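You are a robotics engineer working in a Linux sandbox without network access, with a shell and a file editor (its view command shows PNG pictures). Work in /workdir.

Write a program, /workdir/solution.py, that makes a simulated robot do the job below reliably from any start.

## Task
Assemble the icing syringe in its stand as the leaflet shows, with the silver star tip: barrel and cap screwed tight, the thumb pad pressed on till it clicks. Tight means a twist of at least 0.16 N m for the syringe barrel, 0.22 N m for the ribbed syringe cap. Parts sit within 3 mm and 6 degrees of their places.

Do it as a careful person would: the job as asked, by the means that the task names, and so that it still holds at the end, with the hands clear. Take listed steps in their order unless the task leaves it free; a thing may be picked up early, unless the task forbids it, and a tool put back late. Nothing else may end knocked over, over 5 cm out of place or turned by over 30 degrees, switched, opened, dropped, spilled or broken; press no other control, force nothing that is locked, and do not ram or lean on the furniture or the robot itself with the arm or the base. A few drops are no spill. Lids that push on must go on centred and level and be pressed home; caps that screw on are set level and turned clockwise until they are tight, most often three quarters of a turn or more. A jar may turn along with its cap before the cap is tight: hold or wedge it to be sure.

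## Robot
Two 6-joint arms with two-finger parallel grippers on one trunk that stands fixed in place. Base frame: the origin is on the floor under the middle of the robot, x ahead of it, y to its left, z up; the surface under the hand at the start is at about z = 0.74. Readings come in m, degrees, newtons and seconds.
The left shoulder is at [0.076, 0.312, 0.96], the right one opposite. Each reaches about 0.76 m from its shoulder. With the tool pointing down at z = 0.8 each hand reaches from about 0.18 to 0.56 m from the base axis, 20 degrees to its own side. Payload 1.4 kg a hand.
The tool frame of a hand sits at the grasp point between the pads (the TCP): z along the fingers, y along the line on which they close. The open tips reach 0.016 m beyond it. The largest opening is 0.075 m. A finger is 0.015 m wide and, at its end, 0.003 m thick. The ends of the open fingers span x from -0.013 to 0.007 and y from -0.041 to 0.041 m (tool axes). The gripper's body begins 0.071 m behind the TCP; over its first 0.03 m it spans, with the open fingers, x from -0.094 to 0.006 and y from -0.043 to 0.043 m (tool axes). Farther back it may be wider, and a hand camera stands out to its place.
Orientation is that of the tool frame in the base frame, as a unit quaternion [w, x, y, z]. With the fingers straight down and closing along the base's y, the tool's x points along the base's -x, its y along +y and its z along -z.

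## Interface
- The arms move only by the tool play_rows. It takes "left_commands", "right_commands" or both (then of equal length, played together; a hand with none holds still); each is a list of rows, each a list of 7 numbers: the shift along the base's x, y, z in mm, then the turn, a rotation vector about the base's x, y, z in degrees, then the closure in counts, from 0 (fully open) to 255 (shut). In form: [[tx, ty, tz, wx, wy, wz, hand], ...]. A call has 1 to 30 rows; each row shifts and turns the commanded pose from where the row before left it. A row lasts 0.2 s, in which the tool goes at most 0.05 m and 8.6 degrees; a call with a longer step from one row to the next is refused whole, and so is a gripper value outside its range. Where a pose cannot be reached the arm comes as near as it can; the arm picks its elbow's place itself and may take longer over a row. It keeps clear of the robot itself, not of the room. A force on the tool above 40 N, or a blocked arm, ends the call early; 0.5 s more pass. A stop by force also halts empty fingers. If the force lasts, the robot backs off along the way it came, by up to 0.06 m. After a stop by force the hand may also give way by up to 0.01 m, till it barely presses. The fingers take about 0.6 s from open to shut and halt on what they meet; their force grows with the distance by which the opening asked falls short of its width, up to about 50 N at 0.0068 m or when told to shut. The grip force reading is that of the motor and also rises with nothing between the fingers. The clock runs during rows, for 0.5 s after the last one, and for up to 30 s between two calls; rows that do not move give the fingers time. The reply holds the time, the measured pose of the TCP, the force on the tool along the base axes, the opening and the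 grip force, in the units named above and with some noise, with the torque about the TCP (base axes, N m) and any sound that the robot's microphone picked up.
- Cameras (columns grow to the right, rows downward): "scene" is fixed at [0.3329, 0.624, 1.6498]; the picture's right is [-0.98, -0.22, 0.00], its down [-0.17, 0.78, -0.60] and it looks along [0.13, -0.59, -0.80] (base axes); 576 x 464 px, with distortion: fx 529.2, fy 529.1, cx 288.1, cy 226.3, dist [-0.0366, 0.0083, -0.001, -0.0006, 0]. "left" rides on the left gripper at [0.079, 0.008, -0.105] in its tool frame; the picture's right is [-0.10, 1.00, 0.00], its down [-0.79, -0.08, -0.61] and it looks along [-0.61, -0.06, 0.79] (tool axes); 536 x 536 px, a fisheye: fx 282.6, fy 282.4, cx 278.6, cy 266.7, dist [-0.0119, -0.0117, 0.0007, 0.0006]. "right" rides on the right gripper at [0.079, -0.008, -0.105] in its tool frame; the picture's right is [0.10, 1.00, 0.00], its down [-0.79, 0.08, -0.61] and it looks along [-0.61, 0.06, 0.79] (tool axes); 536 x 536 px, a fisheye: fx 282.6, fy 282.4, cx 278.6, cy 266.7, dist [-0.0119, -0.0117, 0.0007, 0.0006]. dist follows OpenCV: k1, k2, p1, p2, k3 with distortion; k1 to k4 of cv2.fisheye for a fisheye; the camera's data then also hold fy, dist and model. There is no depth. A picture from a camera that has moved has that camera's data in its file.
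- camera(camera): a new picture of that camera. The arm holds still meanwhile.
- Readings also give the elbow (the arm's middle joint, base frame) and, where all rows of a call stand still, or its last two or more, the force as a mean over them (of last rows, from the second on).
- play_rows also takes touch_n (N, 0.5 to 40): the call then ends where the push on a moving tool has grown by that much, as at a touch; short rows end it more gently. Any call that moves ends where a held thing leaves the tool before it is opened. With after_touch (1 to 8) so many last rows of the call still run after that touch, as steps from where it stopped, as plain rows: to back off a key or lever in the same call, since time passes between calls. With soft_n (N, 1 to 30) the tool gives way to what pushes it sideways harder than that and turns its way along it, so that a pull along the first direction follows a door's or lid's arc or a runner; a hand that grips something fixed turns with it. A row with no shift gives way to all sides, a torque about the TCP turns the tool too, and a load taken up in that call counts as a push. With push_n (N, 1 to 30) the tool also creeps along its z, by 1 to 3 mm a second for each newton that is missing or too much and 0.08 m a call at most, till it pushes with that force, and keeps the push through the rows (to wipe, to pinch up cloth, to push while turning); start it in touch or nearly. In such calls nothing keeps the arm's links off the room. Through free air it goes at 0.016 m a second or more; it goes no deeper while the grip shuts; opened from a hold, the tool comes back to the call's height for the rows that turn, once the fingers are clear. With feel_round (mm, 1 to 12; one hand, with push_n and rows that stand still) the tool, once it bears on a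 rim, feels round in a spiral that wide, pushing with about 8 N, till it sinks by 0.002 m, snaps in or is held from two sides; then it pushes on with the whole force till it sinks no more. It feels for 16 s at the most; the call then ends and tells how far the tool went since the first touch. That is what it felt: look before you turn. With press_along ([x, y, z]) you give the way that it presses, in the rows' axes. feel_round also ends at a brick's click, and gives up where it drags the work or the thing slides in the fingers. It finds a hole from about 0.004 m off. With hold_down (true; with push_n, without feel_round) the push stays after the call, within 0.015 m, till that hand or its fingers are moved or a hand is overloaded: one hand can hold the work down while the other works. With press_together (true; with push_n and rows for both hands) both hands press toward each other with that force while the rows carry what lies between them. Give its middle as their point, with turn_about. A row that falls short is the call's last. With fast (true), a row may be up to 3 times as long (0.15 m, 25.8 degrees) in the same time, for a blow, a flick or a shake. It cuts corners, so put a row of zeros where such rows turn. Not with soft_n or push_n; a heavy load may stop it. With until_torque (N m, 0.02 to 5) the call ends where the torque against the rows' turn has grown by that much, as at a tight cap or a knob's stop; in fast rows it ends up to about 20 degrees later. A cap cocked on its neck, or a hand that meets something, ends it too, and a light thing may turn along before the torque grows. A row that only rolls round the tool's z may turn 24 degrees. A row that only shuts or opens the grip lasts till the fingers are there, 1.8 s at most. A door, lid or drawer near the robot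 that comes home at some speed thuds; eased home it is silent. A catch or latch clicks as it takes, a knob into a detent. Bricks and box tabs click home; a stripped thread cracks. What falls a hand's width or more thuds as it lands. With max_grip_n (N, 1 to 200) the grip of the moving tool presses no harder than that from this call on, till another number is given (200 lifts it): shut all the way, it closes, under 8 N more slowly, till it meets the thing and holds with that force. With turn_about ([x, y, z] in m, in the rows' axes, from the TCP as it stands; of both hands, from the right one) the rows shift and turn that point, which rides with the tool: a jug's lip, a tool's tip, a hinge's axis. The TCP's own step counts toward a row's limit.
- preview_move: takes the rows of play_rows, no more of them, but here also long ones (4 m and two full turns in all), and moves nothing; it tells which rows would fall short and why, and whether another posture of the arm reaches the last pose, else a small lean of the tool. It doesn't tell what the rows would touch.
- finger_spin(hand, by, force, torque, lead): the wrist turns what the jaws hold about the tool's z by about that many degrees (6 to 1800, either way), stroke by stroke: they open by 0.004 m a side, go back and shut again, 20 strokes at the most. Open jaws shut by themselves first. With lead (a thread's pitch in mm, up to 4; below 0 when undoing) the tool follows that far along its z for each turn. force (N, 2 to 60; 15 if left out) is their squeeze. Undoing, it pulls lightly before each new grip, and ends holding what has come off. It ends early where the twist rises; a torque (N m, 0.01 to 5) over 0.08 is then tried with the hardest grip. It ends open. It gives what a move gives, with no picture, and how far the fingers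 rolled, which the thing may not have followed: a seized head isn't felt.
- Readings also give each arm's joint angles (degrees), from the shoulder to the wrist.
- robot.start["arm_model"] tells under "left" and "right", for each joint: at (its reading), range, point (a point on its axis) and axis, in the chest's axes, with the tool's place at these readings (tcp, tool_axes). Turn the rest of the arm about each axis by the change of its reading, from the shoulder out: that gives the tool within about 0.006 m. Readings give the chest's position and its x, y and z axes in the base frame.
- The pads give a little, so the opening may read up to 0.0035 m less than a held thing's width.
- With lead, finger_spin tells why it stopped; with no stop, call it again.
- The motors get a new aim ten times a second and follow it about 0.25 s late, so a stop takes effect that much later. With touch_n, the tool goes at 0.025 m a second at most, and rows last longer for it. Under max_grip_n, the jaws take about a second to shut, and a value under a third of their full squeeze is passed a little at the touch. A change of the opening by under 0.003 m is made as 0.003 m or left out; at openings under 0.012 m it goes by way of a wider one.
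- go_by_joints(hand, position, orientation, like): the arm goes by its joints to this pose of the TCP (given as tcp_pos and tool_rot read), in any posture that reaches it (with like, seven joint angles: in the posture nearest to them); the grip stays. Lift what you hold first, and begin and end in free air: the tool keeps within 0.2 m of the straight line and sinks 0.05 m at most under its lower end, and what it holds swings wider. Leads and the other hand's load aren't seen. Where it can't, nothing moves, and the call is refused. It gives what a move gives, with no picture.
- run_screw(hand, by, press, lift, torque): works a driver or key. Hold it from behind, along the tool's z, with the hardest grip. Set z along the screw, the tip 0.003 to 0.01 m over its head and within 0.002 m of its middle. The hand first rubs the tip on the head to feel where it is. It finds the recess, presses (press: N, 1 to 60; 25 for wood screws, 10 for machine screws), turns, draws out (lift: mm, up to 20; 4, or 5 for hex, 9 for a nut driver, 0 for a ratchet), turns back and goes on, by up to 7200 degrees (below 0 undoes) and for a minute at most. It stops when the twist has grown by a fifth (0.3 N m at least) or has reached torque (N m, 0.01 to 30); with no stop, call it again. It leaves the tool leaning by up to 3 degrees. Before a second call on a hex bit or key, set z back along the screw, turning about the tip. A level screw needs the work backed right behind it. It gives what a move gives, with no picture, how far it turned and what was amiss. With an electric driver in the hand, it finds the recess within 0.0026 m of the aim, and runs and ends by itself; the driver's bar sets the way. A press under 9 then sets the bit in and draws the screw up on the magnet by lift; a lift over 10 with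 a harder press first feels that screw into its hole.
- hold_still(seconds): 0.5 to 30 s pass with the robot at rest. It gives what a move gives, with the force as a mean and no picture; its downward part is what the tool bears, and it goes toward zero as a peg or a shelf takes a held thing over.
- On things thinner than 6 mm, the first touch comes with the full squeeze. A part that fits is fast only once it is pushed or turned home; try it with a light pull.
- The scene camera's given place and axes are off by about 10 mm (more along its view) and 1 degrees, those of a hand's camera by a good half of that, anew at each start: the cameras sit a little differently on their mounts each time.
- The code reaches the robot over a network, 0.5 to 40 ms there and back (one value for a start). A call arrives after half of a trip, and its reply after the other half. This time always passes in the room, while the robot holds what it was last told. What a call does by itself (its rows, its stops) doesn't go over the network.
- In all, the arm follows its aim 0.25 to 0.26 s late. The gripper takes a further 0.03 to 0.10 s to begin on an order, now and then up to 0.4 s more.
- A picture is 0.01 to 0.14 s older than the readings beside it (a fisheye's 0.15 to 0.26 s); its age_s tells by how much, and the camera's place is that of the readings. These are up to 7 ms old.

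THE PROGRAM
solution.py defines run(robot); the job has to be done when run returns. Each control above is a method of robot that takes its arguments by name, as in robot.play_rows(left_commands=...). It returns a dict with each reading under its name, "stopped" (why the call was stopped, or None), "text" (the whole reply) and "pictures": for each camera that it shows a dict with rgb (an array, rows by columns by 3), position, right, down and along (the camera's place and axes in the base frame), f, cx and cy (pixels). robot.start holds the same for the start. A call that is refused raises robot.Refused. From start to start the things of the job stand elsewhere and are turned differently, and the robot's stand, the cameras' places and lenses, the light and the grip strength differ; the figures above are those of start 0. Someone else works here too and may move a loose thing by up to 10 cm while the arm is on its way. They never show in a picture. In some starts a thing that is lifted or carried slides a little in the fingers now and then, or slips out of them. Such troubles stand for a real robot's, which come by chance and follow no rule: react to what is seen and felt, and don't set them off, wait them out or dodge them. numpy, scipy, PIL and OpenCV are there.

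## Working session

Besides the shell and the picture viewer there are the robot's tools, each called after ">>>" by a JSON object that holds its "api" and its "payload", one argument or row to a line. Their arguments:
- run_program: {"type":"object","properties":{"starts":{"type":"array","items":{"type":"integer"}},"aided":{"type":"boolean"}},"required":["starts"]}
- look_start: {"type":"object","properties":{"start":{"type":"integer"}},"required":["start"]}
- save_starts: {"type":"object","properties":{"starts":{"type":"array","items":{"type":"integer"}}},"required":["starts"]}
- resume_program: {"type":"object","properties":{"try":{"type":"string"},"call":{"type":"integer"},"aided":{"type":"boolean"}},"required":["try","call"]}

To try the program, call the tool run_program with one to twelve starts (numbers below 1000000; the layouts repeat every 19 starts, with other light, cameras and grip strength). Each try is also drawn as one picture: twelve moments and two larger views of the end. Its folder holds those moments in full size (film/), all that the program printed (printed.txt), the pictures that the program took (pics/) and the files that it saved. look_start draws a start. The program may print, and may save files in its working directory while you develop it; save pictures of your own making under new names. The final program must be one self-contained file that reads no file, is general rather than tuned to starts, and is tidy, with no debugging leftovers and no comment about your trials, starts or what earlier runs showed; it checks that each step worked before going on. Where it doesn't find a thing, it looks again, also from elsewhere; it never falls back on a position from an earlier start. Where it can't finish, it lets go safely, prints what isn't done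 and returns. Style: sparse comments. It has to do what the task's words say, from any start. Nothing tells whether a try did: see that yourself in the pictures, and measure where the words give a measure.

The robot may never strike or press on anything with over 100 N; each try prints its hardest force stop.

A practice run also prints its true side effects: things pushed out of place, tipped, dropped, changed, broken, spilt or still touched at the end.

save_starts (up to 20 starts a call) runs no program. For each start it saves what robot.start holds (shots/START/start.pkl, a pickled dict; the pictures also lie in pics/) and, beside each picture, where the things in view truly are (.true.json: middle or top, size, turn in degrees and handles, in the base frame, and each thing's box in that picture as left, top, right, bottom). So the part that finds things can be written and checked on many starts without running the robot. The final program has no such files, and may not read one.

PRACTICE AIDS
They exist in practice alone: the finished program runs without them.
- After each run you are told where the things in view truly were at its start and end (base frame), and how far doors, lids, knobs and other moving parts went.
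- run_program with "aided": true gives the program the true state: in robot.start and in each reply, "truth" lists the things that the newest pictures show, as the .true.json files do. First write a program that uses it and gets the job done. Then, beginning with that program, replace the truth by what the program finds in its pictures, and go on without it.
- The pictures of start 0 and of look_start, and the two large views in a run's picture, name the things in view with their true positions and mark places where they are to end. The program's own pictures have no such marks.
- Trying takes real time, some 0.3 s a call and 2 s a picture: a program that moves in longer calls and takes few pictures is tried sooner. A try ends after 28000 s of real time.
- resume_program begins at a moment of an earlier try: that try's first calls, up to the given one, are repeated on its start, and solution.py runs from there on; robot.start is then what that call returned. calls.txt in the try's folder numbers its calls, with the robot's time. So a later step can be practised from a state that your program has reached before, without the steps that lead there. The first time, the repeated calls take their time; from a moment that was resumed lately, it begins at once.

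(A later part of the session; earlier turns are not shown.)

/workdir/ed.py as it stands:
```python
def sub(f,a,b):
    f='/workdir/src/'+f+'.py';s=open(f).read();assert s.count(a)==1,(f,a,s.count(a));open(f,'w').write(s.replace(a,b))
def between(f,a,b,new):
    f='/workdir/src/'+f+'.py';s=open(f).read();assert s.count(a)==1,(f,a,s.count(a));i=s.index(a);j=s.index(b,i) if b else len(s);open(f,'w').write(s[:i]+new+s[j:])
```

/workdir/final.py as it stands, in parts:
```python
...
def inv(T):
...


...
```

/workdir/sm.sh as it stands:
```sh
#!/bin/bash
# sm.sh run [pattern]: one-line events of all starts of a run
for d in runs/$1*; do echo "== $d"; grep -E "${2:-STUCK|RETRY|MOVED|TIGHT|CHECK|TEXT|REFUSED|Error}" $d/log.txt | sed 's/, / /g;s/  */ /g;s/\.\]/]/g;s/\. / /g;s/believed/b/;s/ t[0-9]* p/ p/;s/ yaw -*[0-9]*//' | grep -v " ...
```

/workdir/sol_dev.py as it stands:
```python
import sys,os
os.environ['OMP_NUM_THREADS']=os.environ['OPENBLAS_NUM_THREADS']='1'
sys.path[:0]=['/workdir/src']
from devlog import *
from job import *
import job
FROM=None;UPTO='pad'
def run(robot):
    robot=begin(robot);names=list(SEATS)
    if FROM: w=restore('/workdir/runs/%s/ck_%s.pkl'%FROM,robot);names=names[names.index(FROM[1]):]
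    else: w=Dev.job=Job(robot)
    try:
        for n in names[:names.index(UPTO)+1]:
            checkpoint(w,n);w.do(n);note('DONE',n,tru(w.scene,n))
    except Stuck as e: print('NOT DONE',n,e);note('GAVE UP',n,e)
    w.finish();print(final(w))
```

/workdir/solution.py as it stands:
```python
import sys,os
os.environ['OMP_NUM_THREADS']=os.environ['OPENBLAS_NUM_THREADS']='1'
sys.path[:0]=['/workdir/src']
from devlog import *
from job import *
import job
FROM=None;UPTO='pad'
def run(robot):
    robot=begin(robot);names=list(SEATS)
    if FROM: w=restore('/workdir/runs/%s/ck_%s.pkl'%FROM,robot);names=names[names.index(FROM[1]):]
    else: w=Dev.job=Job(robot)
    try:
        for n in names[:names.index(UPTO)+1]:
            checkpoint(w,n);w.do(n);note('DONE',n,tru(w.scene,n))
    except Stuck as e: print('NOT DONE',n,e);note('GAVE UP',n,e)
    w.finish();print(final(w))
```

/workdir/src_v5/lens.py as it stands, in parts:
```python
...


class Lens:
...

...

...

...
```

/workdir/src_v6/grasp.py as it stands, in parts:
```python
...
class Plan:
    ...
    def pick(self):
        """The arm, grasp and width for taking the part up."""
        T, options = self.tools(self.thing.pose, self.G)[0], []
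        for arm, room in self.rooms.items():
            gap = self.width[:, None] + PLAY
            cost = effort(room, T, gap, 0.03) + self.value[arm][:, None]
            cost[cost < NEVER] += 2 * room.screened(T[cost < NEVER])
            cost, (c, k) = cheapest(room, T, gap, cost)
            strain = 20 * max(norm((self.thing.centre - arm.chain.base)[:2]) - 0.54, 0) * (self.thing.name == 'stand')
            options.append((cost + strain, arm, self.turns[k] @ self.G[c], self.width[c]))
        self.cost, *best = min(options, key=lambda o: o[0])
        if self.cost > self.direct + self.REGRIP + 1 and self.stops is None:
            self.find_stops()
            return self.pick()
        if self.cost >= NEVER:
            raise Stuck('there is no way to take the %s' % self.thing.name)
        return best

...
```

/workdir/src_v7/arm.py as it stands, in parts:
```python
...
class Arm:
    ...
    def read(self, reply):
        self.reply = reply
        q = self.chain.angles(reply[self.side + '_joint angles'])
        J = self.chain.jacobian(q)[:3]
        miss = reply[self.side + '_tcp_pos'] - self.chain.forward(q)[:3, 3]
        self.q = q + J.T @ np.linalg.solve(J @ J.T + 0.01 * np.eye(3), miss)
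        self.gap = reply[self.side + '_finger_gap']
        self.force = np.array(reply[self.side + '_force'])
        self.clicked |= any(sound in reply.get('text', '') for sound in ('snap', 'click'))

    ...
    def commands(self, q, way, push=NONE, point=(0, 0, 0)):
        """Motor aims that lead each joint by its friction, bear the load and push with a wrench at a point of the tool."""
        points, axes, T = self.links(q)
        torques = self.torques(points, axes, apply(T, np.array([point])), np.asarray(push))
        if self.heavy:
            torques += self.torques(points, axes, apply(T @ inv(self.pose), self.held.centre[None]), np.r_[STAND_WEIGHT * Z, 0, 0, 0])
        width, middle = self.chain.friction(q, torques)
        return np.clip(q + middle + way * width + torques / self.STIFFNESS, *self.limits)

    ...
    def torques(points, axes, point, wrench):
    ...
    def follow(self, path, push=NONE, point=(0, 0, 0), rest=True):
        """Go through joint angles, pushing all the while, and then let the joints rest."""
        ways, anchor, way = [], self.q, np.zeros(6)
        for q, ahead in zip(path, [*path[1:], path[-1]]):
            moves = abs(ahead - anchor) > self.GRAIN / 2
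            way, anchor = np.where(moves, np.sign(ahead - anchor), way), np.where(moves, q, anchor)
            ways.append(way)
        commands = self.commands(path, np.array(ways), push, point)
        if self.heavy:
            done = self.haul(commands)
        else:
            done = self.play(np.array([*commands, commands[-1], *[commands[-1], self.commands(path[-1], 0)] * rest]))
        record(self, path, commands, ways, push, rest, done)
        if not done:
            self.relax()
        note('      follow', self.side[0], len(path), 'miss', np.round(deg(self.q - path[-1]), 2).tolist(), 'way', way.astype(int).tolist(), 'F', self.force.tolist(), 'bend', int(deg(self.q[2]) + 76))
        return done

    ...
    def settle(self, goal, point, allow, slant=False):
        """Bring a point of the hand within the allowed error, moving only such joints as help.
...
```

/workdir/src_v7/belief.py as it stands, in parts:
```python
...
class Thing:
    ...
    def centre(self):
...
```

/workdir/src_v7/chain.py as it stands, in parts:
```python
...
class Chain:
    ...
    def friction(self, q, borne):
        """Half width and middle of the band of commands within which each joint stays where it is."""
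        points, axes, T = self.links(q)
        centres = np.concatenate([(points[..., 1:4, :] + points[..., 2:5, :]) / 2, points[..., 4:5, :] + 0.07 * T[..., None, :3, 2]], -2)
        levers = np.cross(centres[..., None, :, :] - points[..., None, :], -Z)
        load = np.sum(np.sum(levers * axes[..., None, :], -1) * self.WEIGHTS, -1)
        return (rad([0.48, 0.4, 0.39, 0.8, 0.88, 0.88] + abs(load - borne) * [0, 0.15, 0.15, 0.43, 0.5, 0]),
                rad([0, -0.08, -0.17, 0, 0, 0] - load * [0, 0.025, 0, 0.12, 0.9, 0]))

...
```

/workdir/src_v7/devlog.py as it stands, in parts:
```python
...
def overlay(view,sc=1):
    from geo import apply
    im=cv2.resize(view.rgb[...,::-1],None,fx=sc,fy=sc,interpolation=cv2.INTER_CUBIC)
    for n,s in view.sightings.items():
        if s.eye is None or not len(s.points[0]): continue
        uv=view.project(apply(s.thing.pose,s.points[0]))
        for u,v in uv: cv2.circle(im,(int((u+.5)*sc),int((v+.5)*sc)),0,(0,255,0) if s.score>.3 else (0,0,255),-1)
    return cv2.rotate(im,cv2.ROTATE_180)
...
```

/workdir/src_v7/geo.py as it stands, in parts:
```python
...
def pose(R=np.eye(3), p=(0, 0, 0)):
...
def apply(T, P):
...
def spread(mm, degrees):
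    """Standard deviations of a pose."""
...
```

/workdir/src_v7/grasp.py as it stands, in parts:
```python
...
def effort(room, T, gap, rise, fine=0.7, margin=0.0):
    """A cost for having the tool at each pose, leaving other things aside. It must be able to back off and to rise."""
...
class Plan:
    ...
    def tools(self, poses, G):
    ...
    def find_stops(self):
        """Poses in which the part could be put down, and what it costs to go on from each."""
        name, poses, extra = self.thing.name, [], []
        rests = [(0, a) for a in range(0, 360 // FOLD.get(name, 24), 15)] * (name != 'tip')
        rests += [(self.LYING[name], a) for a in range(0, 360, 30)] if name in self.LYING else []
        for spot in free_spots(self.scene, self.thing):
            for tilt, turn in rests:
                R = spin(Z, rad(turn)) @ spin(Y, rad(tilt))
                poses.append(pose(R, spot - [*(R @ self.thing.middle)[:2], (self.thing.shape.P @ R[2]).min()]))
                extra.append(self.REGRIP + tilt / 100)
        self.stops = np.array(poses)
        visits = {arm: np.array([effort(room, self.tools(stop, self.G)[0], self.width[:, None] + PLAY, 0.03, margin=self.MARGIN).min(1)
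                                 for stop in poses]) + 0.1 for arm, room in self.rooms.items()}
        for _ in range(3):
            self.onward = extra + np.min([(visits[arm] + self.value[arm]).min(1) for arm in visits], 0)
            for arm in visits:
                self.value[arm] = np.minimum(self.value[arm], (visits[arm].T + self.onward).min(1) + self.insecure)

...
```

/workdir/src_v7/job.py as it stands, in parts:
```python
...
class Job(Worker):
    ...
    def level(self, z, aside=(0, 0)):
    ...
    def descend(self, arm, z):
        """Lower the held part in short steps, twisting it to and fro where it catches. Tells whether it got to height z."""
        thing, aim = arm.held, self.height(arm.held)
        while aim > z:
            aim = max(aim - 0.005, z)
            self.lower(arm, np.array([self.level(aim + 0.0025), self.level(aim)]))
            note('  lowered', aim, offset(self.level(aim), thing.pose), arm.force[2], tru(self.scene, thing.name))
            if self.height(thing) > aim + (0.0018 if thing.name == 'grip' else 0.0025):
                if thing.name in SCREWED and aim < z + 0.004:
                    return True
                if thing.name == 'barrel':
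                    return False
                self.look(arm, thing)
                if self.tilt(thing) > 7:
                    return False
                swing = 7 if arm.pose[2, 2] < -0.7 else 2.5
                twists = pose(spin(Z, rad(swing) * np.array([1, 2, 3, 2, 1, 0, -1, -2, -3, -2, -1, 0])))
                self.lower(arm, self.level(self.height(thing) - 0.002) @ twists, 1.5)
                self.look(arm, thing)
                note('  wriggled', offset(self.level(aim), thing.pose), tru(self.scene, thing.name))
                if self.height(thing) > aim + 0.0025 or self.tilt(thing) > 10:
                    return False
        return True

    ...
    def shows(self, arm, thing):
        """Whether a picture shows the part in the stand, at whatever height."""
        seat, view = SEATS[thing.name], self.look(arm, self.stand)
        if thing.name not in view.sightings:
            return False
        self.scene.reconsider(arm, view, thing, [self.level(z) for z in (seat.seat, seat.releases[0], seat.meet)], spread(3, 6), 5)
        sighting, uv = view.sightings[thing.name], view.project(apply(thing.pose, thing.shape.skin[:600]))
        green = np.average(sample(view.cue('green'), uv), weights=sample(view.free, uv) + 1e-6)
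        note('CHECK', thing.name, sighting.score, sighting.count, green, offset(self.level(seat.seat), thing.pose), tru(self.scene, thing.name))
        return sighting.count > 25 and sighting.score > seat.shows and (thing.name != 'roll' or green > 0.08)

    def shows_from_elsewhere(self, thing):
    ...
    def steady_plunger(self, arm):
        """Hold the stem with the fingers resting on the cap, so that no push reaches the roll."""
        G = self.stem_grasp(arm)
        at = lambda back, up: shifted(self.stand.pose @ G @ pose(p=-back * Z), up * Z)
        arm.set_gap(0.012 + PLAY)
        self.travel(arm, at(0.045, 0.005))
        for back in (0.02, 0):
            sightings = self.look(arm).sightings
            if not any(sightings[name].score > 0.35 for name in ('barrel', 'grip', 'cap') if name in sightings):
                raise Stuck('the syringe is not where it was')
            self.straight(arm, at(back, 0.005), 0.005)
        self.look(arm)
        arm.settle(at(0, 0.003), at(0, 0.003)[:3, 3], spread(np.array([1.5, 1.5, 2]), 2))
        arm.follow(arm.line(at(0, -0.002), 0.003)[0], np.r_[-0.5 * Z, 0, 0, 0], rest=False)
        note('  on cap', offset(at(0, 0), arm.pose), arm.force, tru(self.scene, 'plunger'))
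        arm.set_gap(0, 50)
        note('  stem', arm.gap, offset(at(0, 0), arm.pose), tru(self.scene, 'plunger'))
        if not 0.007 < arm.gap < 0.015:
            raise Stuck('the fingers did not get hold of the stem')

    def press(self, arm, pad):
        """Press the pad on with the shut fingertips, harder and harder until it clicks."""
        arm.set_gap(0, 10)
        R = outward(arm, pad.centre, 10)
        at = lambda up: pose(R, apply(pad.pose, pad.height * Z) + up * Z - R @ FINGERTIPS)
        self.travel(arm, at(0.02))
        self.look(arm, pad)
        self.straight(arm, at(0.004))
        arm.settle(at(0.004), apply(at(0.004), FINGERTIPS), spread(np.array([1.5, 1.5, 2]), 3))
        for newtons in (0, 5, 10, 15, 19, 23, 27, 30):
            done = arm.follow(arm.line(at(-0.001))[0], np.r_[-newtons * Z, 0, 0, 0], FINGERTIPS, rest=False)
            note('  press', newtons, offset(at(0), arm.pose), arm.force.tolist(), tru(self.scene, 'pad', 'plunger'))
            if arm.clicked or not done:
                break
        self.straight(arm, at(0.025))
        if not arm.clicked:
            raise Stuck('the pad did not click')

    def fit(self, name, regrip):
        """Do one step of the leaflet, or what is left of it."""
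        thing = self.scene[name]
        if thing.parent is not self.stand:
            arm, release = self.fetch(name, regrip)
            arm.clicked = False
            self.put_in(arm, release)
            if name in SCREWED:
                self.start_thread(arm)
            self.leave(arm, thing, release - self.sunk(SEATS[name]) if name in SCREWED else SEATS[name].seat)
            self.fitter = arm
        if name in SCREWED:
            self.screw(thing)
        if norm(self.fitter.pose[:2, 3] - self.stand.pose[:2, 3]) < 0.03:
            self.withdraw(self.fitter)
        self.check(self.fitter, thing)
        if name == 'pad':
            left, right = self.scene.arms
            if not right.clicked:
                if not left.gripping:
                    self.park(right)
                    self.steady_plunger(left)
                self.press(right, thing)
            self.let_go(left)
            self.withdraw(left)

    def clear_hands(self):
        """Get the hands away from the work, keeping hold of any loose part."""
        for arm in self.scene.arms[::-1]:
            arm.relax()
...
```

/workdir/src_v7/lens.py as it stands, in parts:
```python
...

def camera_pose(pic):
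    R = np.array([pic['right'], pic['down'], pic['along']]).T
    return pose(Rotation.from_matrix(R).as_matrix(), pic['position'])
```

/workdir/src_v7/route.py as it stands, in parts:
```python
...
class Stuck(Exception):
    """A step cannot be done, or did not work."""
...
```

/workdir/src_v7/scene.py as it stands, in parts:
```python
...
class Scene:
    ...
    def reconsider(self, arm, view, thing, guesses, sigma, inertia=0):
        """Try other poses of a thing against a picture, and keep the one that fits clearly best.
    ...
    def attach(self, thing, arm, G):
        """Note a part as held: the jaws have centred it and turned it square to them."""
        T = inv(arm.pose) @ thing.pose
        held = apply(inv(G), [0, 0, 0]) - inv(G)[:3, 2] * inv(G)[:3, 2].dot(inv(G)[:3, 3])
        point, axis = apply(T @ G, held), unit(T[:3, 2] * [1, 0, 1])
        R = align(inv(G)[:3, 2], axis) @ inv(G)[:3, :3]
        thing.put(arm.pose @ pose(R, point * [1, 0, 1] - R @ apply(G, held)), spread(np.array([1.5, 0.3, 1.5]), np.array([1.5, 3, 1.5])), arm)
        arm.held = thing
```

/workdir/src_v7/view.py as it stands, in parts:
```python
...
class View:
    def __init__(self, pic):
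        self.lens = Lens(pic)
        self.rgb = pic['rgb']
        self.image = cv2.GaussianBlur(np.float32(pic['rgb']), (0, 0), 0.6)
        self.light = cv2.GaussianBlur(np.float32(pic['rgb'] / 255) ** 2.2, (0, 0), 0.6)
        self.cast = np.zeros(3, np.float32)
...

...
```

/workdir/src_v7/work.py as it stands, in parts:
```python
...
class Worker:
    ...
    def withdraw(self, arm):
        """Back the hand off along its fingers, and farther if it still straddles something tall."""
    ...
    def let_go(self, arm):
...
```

```bash
cd /workdir && cat > e1.py <<'EOF'
from ed import *
between('lens','\n\ndef camera_pose',None,'')
s=open('dv.py').read()
open('dv.py','w').write(s+'''

def camera_pose(pic):
    R = np.array([pic['right'], pic['down'], pic['along']]).T
    return pose(Rotation.from_matrix(R).as_matrix(), pic['position'])
''')
sub('arm',"        self.force = np.array(reply[self.side + '_force'])\n","")
sub('arm',"'F', self.force.tolist()","'F', self.reply[self.side + '_force']")
sub('job',"arm.force[2]","arm.reply[arm.side + '_force'][2]")
sub('job',"arm.pose), arm.force, tru","arm.pose), arm.reply[arm.side + '_force'], tru")
sub('job',"arm.force.tolist()","arm.reply[arm.side + '_force']")
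sub('view',"        self.rgb = pic['rgb']\n","")
sub('devlog',"im=cv2.resize(view.rgb[...,::-1]","im=cv2.resize(np.uint8(view.image.clip(0,255))[...,::-1]")
sub('chain',"""        centres = np.concatenate([(points[..., 1:4, :] + points[..., 2:5, :]) / 2, points[..., 4:5, :] + 0.07 * T[..., None, :3, 2]], -2)
""","""        hand = points[..., 4:5, :] + 0.07 * T[..., None, :3, 2]
        centres = np.concatenate([(points[..., 1:4, :] + points[..., 2:5, :]) / 2, hand], -2)
""")
sub('arm',"""            torques += self.torques(points, axes, apply(T @ inv(self.pose), self.held.centre[None]), np.r_[STAND_WEIGHT * Z, 0, 0, 0])
""","""            load = apply(T @ inv(self.pose), self.held.centre[None])
            torques += self.torques(points, axes, load, np.r_[STAND_WEIGHT * Z, 0, 0, 0])
""")
sub('scene',"""        thing.put(arm.pose @ pose(R, point * [1, 0, 1] - R @ apply(G, held)), spread(np.array([1.5, 0.3, 1.5]), np.array([1.5, 3, 1.5])), arm)
""","""        thing.put(arm.pose @ pose(R, point * [1, 0, 1] - R @ apply(G, held)), spread([1.5, 0.3, 1.5], [1.5, 3, 1.5]), arm)
""")
sub('grasp',"""        visits = {arm: np.array([effort(room, self.tools(stop, self.G)[0], self.width[:, None] + PLAY, 0.03, margin=self.MARGIN).min(1)
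                                 for stop in poses]) + 0.1 for arm, room in self.rooms.items()}
""","""        gap = self.width[:, None] + PLAY
        visits = {arm: np.array([effort(room, self.tools(stop, self.G)[0], gap, 0.03, margin=self.MARGIN).min(1)
                                 for stop in poses]) + 0.1 for arm, room in self.rooms.items()}
""")
sub('job',"""        self.scene.reconsider(arm, view, thing, [self.level(z) for z in (seat.seat, seat.releases[0], seat.meet)], spread(3, 6), 5)
""","""        guesses = [self.level(z) for z in (seat.seat, seat.releases[0], seat.meet)]
        self.scene.reconsider(arm, view, thing, guesses, spread(3, 6), 5)
""")
sub('job',"""            self.let_go(left)
            self.withdraw(left)

    def clear_hands""","""            self.let_go(left)
            self.withdraw(left)
            if not self.shows(left, thing) and not self.shows_from_elsewhere(thing):
                raise Stuck('the finished syringe is not in sight')

    def clear_hands""")
EOF
python e1.py && sed -i -E 's/spread\(np\.array\((\[[^]]*\])\), /spread(\1, /g; s/(spread\([^()]*), np\.array\((\[[^]]*\])\)\)/\1, \2)/g' src/*.py && grep -n "spread(.*np.array" src/*.py | cut -c1-220
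```

```text
src/job.py:93:        arm.settle(above, (above @ inv(tool) @ T)[:3, 3], spread(np.array([150, 150, 400]) * height, np.array([1.3, 1.3, 0.7])), True)
```

```bash
cd /workdir && cat > e1.py <<'EOF'
from ed import *
sub('job',"""        arm.settle(above, (above @ inv(tool) @ T)[:3, 3], spread(np.array([150, 150, 400]) * height, np.array([1.3, 1.3, 0.7])), True)
""","""        allow = spread(np.array([150, 150, 400]) * height, [1.3, 1.3, 0.7])
        arm.settle(above, (above @ inv(tool) @ T)[:3, 3], allow, slant=True)
""")
EOF
python e1.py && python build.py && diff <(cat src_v7/*.py) <(cat src/*.py) | grep '^>' | grep spread | cut -c1-170; cp sol_dev.py solution.py
```

```text
lines 2156 dups set()
unused top []
unused methods []
unused attrs set()
dev words []
long lines []
>         self.footing = belief.claim(spread([10, 4, 3], 0.5))
>         return self.refine(thing, T, chosen, spread([20, 20, 1], [0.3, 0.3, 5]), (14, 10, 7, 5, 3, 3))
>         allow = spread(np.array([150, 150, 400]) * height, [1.3, 1.3, 0.7])
>         self.scene.reconsider(arm, view, thing, guesses, spread(3, 6), 5)
>         arm.settle(at(0, 0.003), at(0, 0.003)[:3, 3], spread([1.5, 1.5, 2], 2))
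>         arm.settle(at(0.004), apply(at(0.004), FINGERTIPS), spread([1.5, 1.5, 2], 3))
>         self['board'].put(T, spread([30, 30, 0], [0, 0, 0.3]))
>             return spread([2, 0.5, 2], [1.5, 4, 1.5])
>         return spread([2, 2, 0.5], [0.2, 0.2, 5]) if upright else spread(2, 5)
>         thing.put(arm.pose @ pose(R, point * [1, 0, 1] - R @ apply(G, held)), spread([1.5, 0.3, 1.5], [1.5, 3, 1.5]), arm)
>                 thing.loosen(spread([0.6, 0.6, 0.1], 0.7) if rolls else spread(0.05, 0.05))
>         arm.settle(thing.pose @ G, (thing.pose @ G)[:3, 3], spread([1.5, 1.5, 1.2], 2))
```

>>> {"api": "run_program", "payload": {
  "starts": [73,74,75,76,77,78,79,80,81,82],
  "aided": true
}}

```text
start 73: the program ran to its end; ended at 964 s after 585 calls; force stops 0; side effects: none; picture: runs/052_start73/film.png
truly, at the start (base frame, m): syringe stand middle [0.608, -0.046, 0.78], turned -80.0 degrees; six-sided syringe nose middle [0.462, 0.115, 0.765], turned -138.0 degrees; collared star tip middle [0.599, 0.048, 0.766], turned -5.0 degrees; chilled buttercream roll middle [0.46, 0.241, 0.781], turned -129.0 degrees; syringe plunger middle [0.58, 0.144, 0.792], turned -56.0 degrees; winged finger grip middle [0.479, -0.241, 0.754], turned -144.0 degrees; syringe barrel middle [0.581, 0.325, 0.772], turned 5.0 degrees; ribbed syringe cap middle [0.556, -0.353, 0.758], turned -17.0 degrees; thumb pad middle [0.44, -0.339, 0.751], turned -118.0 degrees; collared plain tip middle [0.522, 0.187, 0.781], turned -90.0 degrees; syringe parts board middle [0.522, -0.05, 0.763], turned -90.0 degrees
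truly, at the end (base frame, m): syringe stand middle [0.289, -0.04, 0.772], turned -30.0 degrees; six-sided syringe nose middle [0.289, -0.04, 0.811], turned 29.0 degrees; collared star tip middle [0.289, -0.04, 0.808], turned -53.0 degrees; chilled buttercream roll middle [0.289, -0.04, 0.866], turned -153.0 degrees; syringe plunger middle [0.289, -0.041, 0.939], turned -95.0 degrees; winged finger grip middle [0.289, -0.04, 0.913], turned 120.0 degrees; syringe barrel middle [0.289, -0.04, 0.872], turned -100.0 degrees; ribbed syringe cap middle [0.289, -0.04, 0.926], turned 4.0 degrees; thumb pad middle [0.289, -0.041, 0.983], turned -36.0 degrees; collared plain tip middle [0.522, 0.187, 0.78], turned -90.0 degrees
ALL IN PLACE

start 74: the program ran to its end; ended at 1398 s after 829 calls; force stops 0; side effects: none; picture: runs/052_start74/film.png
truly, at the start (base frame, m): syringe stand middle [0.559, 0.056, 0.78], turned -47.0 degrees; six-sided syringe nose middle [0.408, 0.12, 0.765], turned -11.0 degrees; collared star tip middle [0.392, 0.271, 0.766], turned -6.0 degrees; chilled buttercream roll middle [0.588, 0.312, 0.756], turned -90.0 degrees; syringe plunger middle [0.502, -0.193, 0.792], turned -31.0 degrees; winged finger grip middle [0.403, -0.227, 0.754], turned 103.0 degrees; syringe barrel middle [0.461, 0.378, 0.768], turned 129.0 degrees; ribbed syringe cap middle [0.539, -0.26, 0.758], turned 160.0 degrees; thumb pad middle [0.499, -0.42, 0.76], turned 73.0 degrees; collared plain tip middle [0.472, 0.187, 0.781], turned -90.0 degrees; syringe parts board middle [0.472, -0.05, 0.763], turned -90.0 degrees
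truly, at the end (base frame, m): syringe stand middle [0.275, -0.033, 0.772], turned -91.0 degrees; six-sided syringe nose middle [0.274, -0.033, 0.811], turned 89.0 degrees; collared star tip middle [0.274, -0.033, 0.808], turned -44.0 degrees; chilled buttercream roll middle [0.275, -0.034, 0.866], turned -124.0 degrees; syringe plunger middle [0.274, -0.033, 0.939], turned 12.0 degrees; winged finger grip middle [0.274, -0.032, 0.913], turned -61.0 degrees; syringe barrel middle [0.274, -0.033, 0.872], turned 22.0 degrees; ribbed syringe cap middle [0.274, -0.033, 0.926], turned -146.0 degrees; thumb pad middle [0.274, -0.033, 0.983], turned -167.0 degrees; collared plain tip middle [0.472, 0.187, 0.78], turned -90.0 degrees
ALL IN PLACE

start 75: the program ran to its end; ended at 982 s after 564 calls; force stops 0; side effects: none; picture: runs/052_start75/film.png
truly, at the start (base frame, m): syringe stand middle [0.522, -0.1, 0.782], turned -90.0 degrees; six-sided syringe nose middle [0.587, 0.155, 0.765], turned -6.0 degrees; collared star tip middle [0.44, 0.271, 0.766], turned 25.0 degrees; chilled buttercream roll middle [0.542, 0.275, 0.781], turned 146.0 degrees; syringe plunger middle [0.554, -0.208, 0.792], turned -110.0 degrees; winged finger grip middle [0.487, -0.259, 0.754], turned -81.0 degrees; syringe barrel middle [0.507, 0.199, 0.772], turned -169.0 degrees; ribbed syringe cap middle [0.486, -0.373, 0.758], turned -112.0 degrees; thumb pad middle [0.59, -0.478, 0.76], turned -127.0 degrees; collared plain tip middle [0.522, 0.137, 0.781], turned -90.0 degrees
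truly, at the end (base frame, m): syringe stand middle [0.267, -0.045, 0.772], turned -46.0 degrees; six-sided syringe nose middle [0.267, -0.044, 0.811], turned -47.0 degrees; collared star tip middle [0.267, -0.044, 0.808], turned -51.0 degrees; chilled buttercream roll middle [0.268, -0.044, 0.866], turned 81.0 degrees; syringe plunger middle [0.267, -0.044, 0.939], turned -66.0 degrees; winged finger grip middle [0.267, -0.044, 0.913], turned 149.0 degrees; syringe barrel middle [0.267, -0.044, 0.872], turned -161.0 degrees; ribbed syringe cap middle [0.267, -0.044, 0.926], turned -62.0 degrees; thumb pad middle [0.267, -0.044, 0.983], turned -8.0 degrees; collared plain tip middle [0.522, 0.137, 0.78], turned -90.0 degrees
ALL IN PLACE

start 76: the program ran to its end; ended at 944 s after 565 calls; force stops 0; side effects: none; picture: runs/052_start76/film.png
truly, at the start (base frame, m): syringe stand middle [0.522, 0.05, 0.782], turned -90.0 degrees; six-sided syringe nose middle [0.465, 0.177, 0.765], turned 93.0 degrees; collared star tip middle [0.477, 0.259, 0.776], turned -77.0 degrees; chilled buttercream roll middle [0.458, 0.329, 0.781], turned 102.0 degrees; syringe plunger middle [0.573, -0.052, 0.792], turned 80.0 degrees; winged finger grip middle [0.579, -0.148, 0.754], turned -88.0 degrees; syringe barrel middle [0.555, 0.341, 0.772], turned 132.0 degrees; ribbed syringe cap middle [0.494, -0.171, 0.758], turned -167.0 degrees; thumb pad middle [0.632, -0.308, 0.75], turned 34.0 degrees; collared plain tip middle [0.522, 0.287, 0.781], turned -90.0 degrees
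truly, at the end (base frame, m): syringe stand middle [0.271, -0.034, 0.772], turned -121.0 degrees; six-sided syringe nose middle [0.271, -0.034, 0.811], turned -122.0 degrees; collared star tip middle [0.271, -0.034, 0.808], turned -138.0 degrees; chilled buttercream roll middle [0.27, -0.033, 0.866], turned 41.0 degrees; syringe plunger middle [0.271, -0.034, 0.939], turned 95.0 degrees; winged finger grip middle [0.271, -0.033, 0.913], turned -91.0 degrees; syringe barrel middle [0.271, -0.034, 0.872], turned 109.0 degrees; ribbed syringe cap middle [0.271, -0.034, 0.926], turned -143.0 degrees; thumb pad middle [0.271, -0.034, 0.983], turned 103.0 degrees; collared plain tip middle [0.522, 0.287, 0.78], turned -90.0 degrees
ALL IN PLACE

start 77: the program ran to its end; ended at 933 s after 560 calls; force stops 0; side effects: syringe cream broken; picture: runs/052_start77/film.png
truly, at the start (base frame, m): syringe stand middle [0.507, 0.015, 0.782], turned -179.0 degrees; six-sided syringe nose middle [0.573, 0.199, 0.765], turned 12.0 degrees; collared star tip middle [0.477, 0.221, 0.776], turned 9.0 degrees; chilled buttercream roll middle [0.562, 0.369, 0.781], turned -111.0 degrees; syringe plunger middle [0.515, -0.355, 0.792], turned 176.0 degrees; winged finger grip middle [0.559, -0.204, 0.754], turned -79.0 degrees; syringe barrel middle [0.46, 0.32, 0.772], turned 109.0 degrees; ribbed syringe cap middle [0.522, -0.3, 0.758], turned -90.0 degrees; thumb pad middle [0.59, -0.324, 0.76], turned -45.0 degrees; collared plain tip middle [0.522, 0.237, 0.781], turned -90.0 degrees
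truly, at the end (base frame, m): syringe stand middle [0.28, -0.035, 0.772], turned 150.0 degrees; six-sided syringe nose middle [0.28, -0.035, 0.811], turned -31.0 degrees; collared star tip middle [0.28, -0.035, 0.808], turned -41.0 degrees; chilled buttercream roll middle [0.281, -0.035, 0.866], turned 174.0 degrees; syringe plunger middle [0.28, -0.035, 0.939], turned -141.0 degrees; winged finger grip middle [0.28, -0.036, 0.913], turned -60.0 degrees; syringe barrel middle [0.28, -0.035, 0.872], turned 128.0 degrees; ribbed syringe cap middle [0.28, -0.035, 0.926], turned -35.0 degrees; thumb pad middle [0.28, -0.035, 0.983], turned 60.0 degrees; collared plain tip middle [0.522, 0.237, 0.78], turned -90.0 degrees
ALL IN PLACE

start 78: the program ran to its end; ended at 959 s after 559 calls; force stops 0; side effects: none; picture: runs/052_start78/film.png
truly, at the start (base frame, m): syringe stand middle [0.522, -0.05, 0.782], turned -90.0 degrees; six-sided syringe nose middle [0.557, 0.078, 0.765], turned 31.0 degrees; collared star tip middle [0.485, 0.127, 0.776], turned -13.0 degrees; chilled buttercream roll middle [0.519, 0.369, 0.771], turned -7.0 degrees; syringe plunger middle [0.382, -0.202, 0.751], turned 107.0 degrees; winged finger grip middle [0.547, -0.251, 0.754], turned -30.0 degrees; syringe barrel middle [0.457, 0.281, 0.772], turned -90.0 degrees; ribbed syringe cap middle [0.59, -0.465, 0.754], turned -15.0 degrees; thumb pad middle [0.436, -0.313, 0.75], turned 123.0 degrees; syringe parts board middle [0.522, -0.05, 0.763], turned -90.0 degrees; collared plain tip middle [0.522, 0.187, 0.781], turned -90.0 degrees
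truly, at the end (base frame, m): syringe stand middle [0.267, -0.045, 0.772], turned -46.0 degrees; six-sided syringe nose middle [0.267, -0.045, 0.811], turned 13.0 degrees; collared star tip middle [0.267, -0.045, 0.808], turned -73.0 degrees; chilled buttercream roll middle [0.268, -0.045, 0.866], turned -80.0 degrees; syringe plunger middle [0.268, -0.045, 0.939], turned -117.0 degrees; winged finger grip middle [0.267, -0.045, 0.913], turned -16.0 degrees; syringe barrel middle [0.267, -0.045, 0.872], turned 112.0 degrees; ribbed syringe cap middle [0.267, -0.045, 0.926], turned -54.0 degrees; thumb pad middle [0.268, -0.045, 0.983], turned -134.0 degrees; collared plain tip middle [0.522, 0.187, 0.78], turned -90.0 degrees
ALL IN PLACE

start 79: the program ran to its end; ended at 970 s after 567 calls; force stops 0; side effects: none; picture: runs/052_start79/film.png
truly, at the start (base frame, m): syringe stand middle [0.546, 0.006, 0.782], turned 11.0 degrees; six-sided syringe nose middle [0.568, 0.138, 0.765], turned 51.0 degrees; collared star tip middle [0.439, 0.16, 0.766], turned 114.0 degrees; chilled buttercream roll middle [0.458, 0.353, 0.781], turned -37.0 degrees; syringe plunger middle [0.637, -0.107, 0.766], turned 111.0 degrees; winged finger grip middle [0.461, -0.224, 0.754], turned -59.0 degrees; syringe barrel middle [0.545, 0.291, 0.772], turned 47.0 degrees; ribbed syringe cap middle [0.516, -0.333, 0.758], turned 118.0 degrees; thumb pad middle [0.59, -0.323, 0.76], turned 154.0 degrees; collared plain tip middle [0.522, 0.237, 0.781], turned -90.0 degrees; syringe parts board middle [0.522, 0.0, 0.763], turned -90.0 degrees
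truly, at the end (base frame, m): syringe stand middle [0.268, -0.031, 0.772], turned -30.0 degrees; six-sided syringe nose middle [0.268, -0.031, 0.811], turned 29.0 degrees; collared star tip middle [0.268, -0.031, 0.808], turned 82.0 degrees; chilled buttercream roll middle [0.268, -0.032, 0.866], turned -96.0 degrees; syringe plunger middle [0.268, -0.031, 0.939], turned -156.0 degrees; winged finger grip middle [0.268, -0.032, 0.913], turned -15.0 degrees; syringe barrel middle [0.268, -0.031, 0.872], turned 125.0 degrees; ribbed syringe cap middle [0.268, -0.031, 0.926], turned 170.0 degrees; thumb pad middle [0.268, -0.031, 0.983], turned -101.0 degrees; collared plain tip middle [0.522, 0.237, 0.78], turned -90.0 degrees
ALL IN PLACE

start 80: the program ran to its end; ended at 931 s after 533 calls; force stops 0; side effects: none; picture: runs/052_start80/film.png
truly, at the start (base frame, m): syringe stand middle [0.522, -0.1, 0.782], turned -90.0 degrees; six-sided syringe nose middle [0.465, 0.011, 0.765], turned -111.0 degrees; collared star tip middle [0.574, 0.129, 0.776], turned -22.0 degrees; chilled buttercream roll middle [0.481, 0.187, 0.781], turned -4.0 degrees; syringe plunger middle [0.553, -0.195, 0.792], turned 52.0 degrees; winged finger grip middle [0.522, -0.303, 0.754], turned -30.0 degrees; syringe barrel middle [0.687, 0.352, 0.762], turned -157.0 degrees; ribbed syringe cap middle [0.586, -0.471, 0.758], turned -93.0 degrees; thumb pad middle [0.435, -0.429, 0.75], turned 12.0 degrees; collared plain tip middle [0.522, 0.137, 0.781], turned -90.0 degrees
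truly, at the end (base frame, m): syringe stand middle [0.267, -0.042, 0.772], turned -31.0 degrees; six-sided syringe nose middle [0.267, -0.042, 0.811], turned 148.0 degrees; collared star tip middle [0.267, -0.042, 0.808], turned -72.0 degrees; chilled buttercream roll middle [0.268, -0.042, 0.866], turned -34.0 degrees; syringe plunger middle [0.268, -0.042, 0.939], turned 79.0 degrees; winged finger grip middle [0.268, -0.043, 0.913], turned -2.0 degrees; syringe barrel middle [0.267, -0.042, 0.872], turned 82.0 degrees; ribbed syringe cap middle [0.267, -0.042, 0.926], turned -162.0 degrees; thumb pad middle [0.268, -0.042, 0.983], turned 131.0 degrees; collared plain tip middle [0.522, 0.137, 0.78], turned -90.0 degrees
ALL IN PLACE

start 81: the program ran to its end; ended at 925 s after 546 calls; force stops 0; side effects: none; picture: runs/052_start81/film.png
truly, at the start (base frame, m): syringe stand middle [0.587, -0.005, 0.782], turned 83.0 degrees; six-sided syringe nose middle [0.522, 0.115, 0.765], turned -90.0 degrees; collared star tip middle [0.476, 0.062, 0.776], turned -38.0 degrees; chilled buttercream roll middle [0.589, 0.328, 0.781], turned 180.0 degrees; syringe plunger middle [0.552, -0.108, 0.792], turned -43.0 degrees; winged finger grip middle [0.459, -0.202, 0.754], turned 128.0 degrees; syringe barrel middle [0.503, 0.381, 0.772], turned -112.0 degrees; ribbed syringe cap middle [0.581, -0.349, 0.758], turned 88.0 degrees; thumb pad middle [0.522, -0.372, 0.76], turned -90.0 degrees; syringe parts board middle [0.522, 0.0, 0.763], turned -90.0 degrees; collared plain tip middle [0.522, 0.237, 0.781], turned -90.0 degrees
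truly, at the end (base frame, m): syringe stand middle [0.279, -0.03, 0.772], turned 45.0 degrees; six-sided syringe nose middle [0.279, -0.03, 0.811], turned 44.0 degrees; collared star tip middle [0.279, -0.03, 0.808], turned -87.0 degrees; chilled buttercream roll middle [0.279, -0.029, 0.866], turned 120.0 degrees; syringe plunger middle [0.279, -0.029, 0.939], turned -8.0 degrees; winged finger grip middle [0.279, -0.029, 0.913], turned 170.0 degrees; syringe barrel middle [0.279, -0.03, 0.872], turned -145.0 degrees; ribbed syringe cap middle [0.279, -0.03, 0.926], turned 158.0 degrees; thumb pad middle [0.279, -0.029, 0.983], turned 32.0 degrees; collared plain tip middle [0.522, 0.237, 0.78], turned -90.0 degrees
ALL IN PLACE

start 82: the program ran to its end; ended at 1025 s after 591 calls; force stops 0; side effects: none; picture: runs/052_start82/film.png
truly, at the start (base frame, m): syringe stand middle [0.524, -0.106, 0.782], turned 89.0 degrees; six-sided syringe nose middle [0.484, 0.183, 0.76], turned -179.0 degrees; collared star tip middle [0.511, 0.097, 0.776], turned 53.0 degrees; chilled buttercream roll middle [0.55, 0.274, 0.781], turned -130.0 degrees; syringe plunger middle [0.638, -0.204, 0.792], turned -35.0 degrees; winged finger grip middle [0.496, -0.291, 0.753], turned -79.0 degrees; syringe barrel middle [0.629, 0.321, 0.769], turned 142.0 degrees; ribbed syringe cap middle [0.572, -0.4, 0.758], turned -90.0 degrees; thumb pad middle [0.608, -0.541, 0.75], turned -35.0 degrees
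truly, at the end (base frame, m): syringe stand middle [0.315, -0.085, 0.772], turned 105.0 degrees; six-sided syringe nose middle [0.315, -0.085, 0.811], turned -136.0 degrees; collared star tip middle [0.315, -0.085, 0.808], turned 5.0 degrees; chilled buttercream roll middle [0.316, -0.085, 0.866], turned 171.0 degrees; syringe plunger middle [0.315, -0.085, 0.939], turned -7.0 degrees; winged finger grip middle [0.315, -0.085, 0.913], turned -104.0 degrees; syringe barrel middle [0.315, -0.085, 0.872], turned 82.0 degrees; ribbed syringe cap middle [0.315, -0.085, 0.926], turned -22.0 degrees; thumb pad middle [0.315, -0.085, 0.983], turned 125.0 degrees
ALL IN PLACE
```

```bash
cd /workdir && N=8 ./sm.sh 052 "STUCK|RETRY|MOVED|TEXT.*(left|fell|thud|stop|block|force|crack)|wriggled" 150; echo; grep -nE "checkpoint|gap|lowered|landed|CHECK|on cap|stem|press|TEXT|TIGHT" runs/052_start77/log.txt | sed -n '/checkpoint roll/,$p' | cut -c1-210
```

```text
== runs/052_start73
c503 p93 STUCK the pad is not where it was
c585 t964 p114  ALL IN PLACE
== runs/052_start74
c286 p63 RETRY roll [-11.6 -24.2 26.3 | -40.5 21.8 0.3]
c288 p64 STUCK the roll does not go in
c338 p76 wriggled [-6.3 2.3 10.4 | 0.8 1.1 -0.1] roll true [ 7 17 205] tilt 71 b [-5.6 2.2 206.3]
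c338 p76 RETRY roll [-6.3 2.3 15.3 | 0.8 1.1 -0.1]
c358 p80 wriggled [-0.4 -0.0 7.0 | -0.7 -0.9 -0.5] roll true [ 9 15 205] tilt 58 b [-0.9 0.5 214.0]
c358 p80 RETRY roll [-0.4 0.0 23.0 | -0.7 -0.9 -0.5]
c379 p84 wriggled [-4.1 1.9 5.5 | -0.0 0.7 -0.3] roll true [ 7 15 205] tilt 57 b [-3.8 2.2 213.1]
c379 p84 RETRY roll [-4.1 2.0 22.1 | -0.0 0.7 -0.3]
c829 t1398 p183  ALL IN PLACE
== runs/052_start75
c123 p34 wriggled [-0.1 -1.9 1.9 | -0.2 -0.0 -0.4] tip true [ 0 -1 87] tilt 1 b [-0.1 -1.8 86.8]
c150 p43 STUCK the barrel is not where it was
c564 t982 p123  ALL IN PLACE
== runs/052_start76
c117 p35 MOVED [-8.2 11.2 -0.4 | 0.0 0.0 0.0] [0.1104] 16.88
c121 p36 MOVED [-15.6 17.5 3.0 | 1.7 1.3 2.3] [0.0996] 17.11
c565 t944 p115  ALL IN PLACE
== runs/052_start77
c560 t933 p114  ALL IN PLACE
== runs/052_start78
c559 t959 p119  ALL IN PLACE
== runs/052_start79
c435 p101 wriggled [-1.4 -0.7 -3.3 | -0.4 0.9 -1.4] cap true [ -1 -1 203] tilt 3 b [-1.4 -1.0 202.9]
c567 t970 p121  ALL IN PLACE
== runs/052_start80
c533 t931 p113  ALL IN PLACE
== runs/052_start81
c32 p14 TEXT go_by_joints stopped (left hand): the arm was blocked; the commanded pose is now the measured one stopped (left hand): the arm was blocke
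c33 p14 STUCK the left arm cannot go straight on
c546 t924 p112  ALL IN PLACE
== runs/052_start82
c483 p95 STUCK the pad is not where it was
c591 t1025 p123  ALL IN PLACE

637:c280 t462 p63  === checkpoint roll
654:c290 t489 p66    gap 0.027 0.032 12.2
665:c292 t492 p67    in hand [0.5 -0.1 0.6 | 0.1 -0.1 0.1] gap 0.0231 up 0.03034
698:c311 t516 p69    landed [-1.9 2.5 -6.0 | 0.7 0.6 0.0]  roll true [  0.   1. 211.] yaw 25 tilt 1, believed [-1.4, 2.3, 211.0]
700:c312 t517 p69    lowered 0.175 [0.5 0.3 -0.6 | -0.1 0.0 0.1] 1.2  roll true [  1.  -1. 204.] yaw 25 tilt 0, believed [0.7, 0.5, 205.4]
702:c313 t518 p69    lowered 0.17 [-1.4 0.0 -2.2 | 0.1 0.1 -0.1] 1.3  roll true [  0.   0. 198.] yaw 25 tilt 0, believed [-1.2, 0.2, 198.8]
704:c314 t520 p69    lowered 0.165 [0.7 1.6 -2.7 | 0.1 0.1 0.3] 1.5  roll true [  1.   0. 192.] yaw 25 tilt 0, believed [1.0, 1.7, 193.3]
706:c315 t521 p69    lowered 0.16 [-1.6 -0.7 0.7 | 0.0 -0.0 -0.2] 1.3  roll true [  0.  -1. 191.] yaw 25 tilt 0, believed [-1.4, -0.5, 191.7]
708:c316 t522 p69    lowered 0.155 [0.1 1.1 -0.6 | 0.1 -0.0 0.2] 0.6  roll true [  0.   0. 184.] yaw 25 tilt 0, believed [0.2, 1.3, 185.4]
710:c317 t523 p69    lowered 0.15 [-1.7 -1.4 -2.4 | 0.4 0.2 -0.2] 1.3  roll true [  1.  -1. 178.] yaw 25 tilt 0, believed [-1.5, -1.4, 178.6]
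712:c318 t524 p69    lowered 0.147 [1.0 0.4 -0.6 | 0.2 0.1 0.2] 1  roll true [  1.  -1. 176.] yaw 25 tilt 0, believed [1.2, 0.4, 177.4]
729:c324 t530 p71  CHECK roll 0.5181 150.8 0.3167 [0.9 -1.0 -0.0 | -1.0 -0.8 0.0]  roll true [  1.  -1. 126.] yaw 25 tilt 0, believed [0.5, -0.5, 126.0]
731:c324 t530 p71  === checkpoint plunger
760:c334 t551 p74    gap 0.0109 0.012 23.6
771:c336 t553 p75    in hand [1.7 0.2 -0.8 | -0.1 1.1 0.1] gap 0.0109 up 0.02906
803:c350 t572 p77    landed [-1.2 -0.0 -5.7 | -0.8 0.5 0.2]  plunger true [  0.   0. 224.] yaw -288 tilt 0, believed [-0.8, 0.5, 223.3]
805:c351 t573 p77    lowered 0.1763 [0.3 0.1 -0.3 | 0.0 -0.2 0.1] 1.4  plunger true [  0.   0. 218.] yaw -288 tilt 1, believed [0.2, 0.1, 218.1]
807:c352 t574 p77    lowered 0.1713 [-0.0 0.0 -2.0 | -0.0 -0.0 -0.0] 1.6  plunger true [  0.   0. 212.] yaw -288 tilt 1, believed [0.0, -0.0, 211.4]
809:c353 t575 p77    lowered 0.1663 [0.2 0.2 0.7 | 0.0 -0.1 -0.0] 2.5  plunger true [  0.   0. 209.] yaw -288 tilt 1, believed [0.2, 0.1, 209.0]
811:c354 t576 p77    lowered 0.1613 [0.2 0.5 0.6 | 0.1 -0.1 0.0] 1.8  plunger true [  0.   0. 204.] yaw -288 tilt 1, believed [0.1, 0.3, 203.9]
813:c355 t578 p77    lowered 0.161 [-0.9 -1.5 -1.2 | -0.3 0.1 -0.0] 0.7  plunger true [  0.  -2. 202.] yaw -288 tilt 0, believed [-0.7, -1.4, 201.8]
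836:c361 t584 p79  CHECK plunger 0.5785 226.8 0 [0.1 0.0 -0.2 | -0.1 -0.0 -0.0]  plunger true [  1.   0. 199.] yaw -288 tilt 0, believed [0.0, 0.0, 198.8]
838:c361 t584 p79  === checkpoint grip
872:c369 t606 p82    gap 0.0499 0.051 43.5
883:c371 t608 p83    in hand [-2.7 0.2 4.4 | -0.1 -0.5 0.2] gap 0.0499 up 0.02893
912:c379 t626 p85    landed [-1.2 0.5 -5.6 | -0.6 0.7 0.3]  grip true [  0.   0. 187.] yaw -209 tilt 2, believed [-1.0, 0.8, 186.9]
914:c380 t627 p85    lowered 0.1774 [-0.3 -0.3 -0.5 | 0.0 -0.1 -0.1] 0.9  grip true [  0.  -1. 181.] yaw -209 tilt 1, believed [-0.2, -0.1, 181.4]
916:c381 t628 p85    lowered 0.1724 [0.1 -0.7 -1.4 | -0.1 0.1 -0.1] 0.5  grip true [  0.  -1. 176.] yaw -209 tilt 1, believed [0.1, -0.5, 175.5]
918:c382 t630 p85    lowered 0.171 [-1.6 0.7 0.6 | -0.0 0.1 0.2] -0.8  grip true [  0.  -1. 176.] yaw -209 tilt 1, believed [-1.5, 0.9, 176.2]
935:c388 t636 p87  CHECK grip 0.7596 189 0 [-0.2 -0.4 -0.5 | 0.2 1.6 -0.2]  grip true [  0.  -1. 173.] yaw -210 tilt 0, believed [-0.1, -0.3, 172.3]
937:c388 t636 p87  === checkpoint cap
967:c397 t658 p90    gap 0.0481 0.049 22.8
978:c399 t660 p91    in hand [-0.2 0.1 -1.7 | -0.0 -0.5 -0.0] gap 0.0481 up 0.03025
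1013:c417 t682 p93    landed [1.1 -1.2 -6.1 | -0.8 0.8 -0.1]  cap true [  2.  -1. 221.] yaw -179 tilt 2, believed [1.3, -0.9, 220.4]
1015:c418 t684 p93    lowered 0.2069 [0.9 -0.1 0.9 | 0.2 -0.2 -0.0] 0.9  cap true [  2.  -1. 216.] yaw -179 tilt 2, believed [1.0, -0.0, 216.3]
1017:c419 t685 p93    lowered 0.2019 [0.2 -0.2 -1.7 | 0.0 -0.1 0.1] 2.1  cap true [  1.  -1. 210.] yaw -179 tilt 2, believed [0.3, -0.1, 208.7]
1019:c420 t686 p93    lowered 0.1969 [0.5 0.1 1.2 | 0.1 -0.2 0.1] 1.8  cap true [  1.  -1. 207.] yaw -179 tilt 2, believed [0.6, 0.2, 206.5]
1021:c421 t687 p93    lowered 0.1919 [0.7 -0.3 -0.8 | 0.1 -0.2 -0.0] 1.1  cap true [  1.  -1. 201.] yaw -179 tilt 2, believed [0.8, -0.2, 199.6]
1023:c422 t688 p93    lowered 0.1869 [-0.2 -0.1 0.2 | -0.2 0.1 0.1] 1  cap true [  1.  -1. 197.] yaw -179 tilt 2, believed [-0.1, -0.0, 195.5]
1025:c423 t689 p93    lowered 0.1865 [0.4 -0.5 -0.4 | -0.0 0.1 -0.0] 1.4  cap true [  1.  -1. 195.] yaw -179 tilt 0, believed [0.5, -0.4, 194.6]
1167:c501 t832 p100  TIGHT cap 3.035 0.44 0.08
1175:c503 t835 p101  CHECK cap 0.8779 99.9 0 [1.0 0.2 -4.7 | -0.6 1.4 -0.2]  cap true [  0.   0. 186.] yaw -185 tilt 0, believed [1.3, 0.3, 181.2]
1177:c503 t835 p101  === checkpoint pad
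1205:c511 t848 p104    gap 0.0307 0.032 25.4
1216:c513 t850 p105    in hand [1.6 -0.1 -0.3 | 0.3 0.4 -0.2] gap 0.0307 up 0.03099
1231:c525 t873 p108    on cap [0.8 1.0 -0.9 | -0.2 0.0 0.3] [-0.1, -0.4, 3.4]  plunger true [  0.   0. 199.] yaw -291 tilt 0, believed [-0.1, -0.2, 199.0]
1232:c526 t874 p108    stem 0.0109 [0.7 1.0 -0.8 | -0.2 0.0 0.4]  plunger true [  0.   0. 199.] yaw -291 tilt 0, believed [-0.1, -0.2, 199.0]
1272:c535 t887 p110    landed [-0.1 0.3 -5.0 | -0.4 0.6 0.4]  pad true [  0.   0. 246.] yaw -89 tilt 1, believed [0.2, 0.3, 245.9]
1274:c536 t888 p110    lowered 0.235 [0.3 0.7 0.3 | 0.2 0.0 -0.1] 2.1  pad true [  0.   1. 245.] yaw -90 tilt 1, believed [0.5, 0.5, 245.3]
1291:c542 t894 p112  CHECK pad 0.7846 126.7 0 [-0.1 0.5 -0.2 | -0.2 -0.2 0.0]  pad true [  0.   1. 245.] yaw -90 tilt 0, believed [0.1, 1.0, 244.2]
1299:c547 t904 p113    press 0 [0.9 -0.3 3.2 | 0.6 -0.6 -0.1] [3.2, 3.9, 4.2]  pad true [  0.   1. 244.] yaw -90 tilt 0, believed [-0.1, 1.3, 244.0] plunger true [  0.   1. 199.] yaw -291 tilt 0, believed [-0.1
1301:c548 t905 p113    press 5 [-1.0 1.2 1.5 | 0.4 -0.4 0.3] [0.4, -0.6, 8.3]  pad true [  0.   1. 244.] yaw -90 tilt 0, believed [-0.1, 1.3, 244.0] plunger true [  0.   1. 199.] yaw -291 tilt 0, believed [-0.1
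1303:c549 t906 p113    press 10 [0.8 -0.1 0.9 | 0.3 -0.4 -0.0] [-1.5, -1.7, 10.3]  pad true [  0.   1. 244.] yaw -90 tilt 0, believed [-0.1, 1.3, 244.0] plunger true [  0.   1. 199.] yaw -291 tilt 0, believed [
1305:c550 t907 p113    press 15 [-1.3 0.9 0.2 | 0.2 -0.3 0.4] [-0.2, -0.4, 14.8]  pad true [  0.   1. 244.] yaw -90 tilt 0, believed [-0.1, 1.3, 244.0] plunger true [  0.   1. 199.] yaw -291 tilt 0, believed [-
1306:c551 t908 p113     TEXT play_rows None heard: snap
1308:c551 t908 p113    press 19 [0.3 -0.4 -1.3 | -0.0 -0.0 0.1] [-3.0, -3.1, 16.8]  pad true [  0.   1. 243.] yaw -90 tilt 0, believed [-0.1, 1.3, 244.0] plunger true [  0.   1. 199.] yaw -291 tilt 0, believed 
1316:c556 t914 p114  CHECK pad 0.739 112.6 0 [0.2 -0.7 -0.2 | 0.5 -0.1 0.0]  pad true [  0.   0. 243.] yaw -90 tilt 0, believed [0.2, -0.6, 244.2]
```

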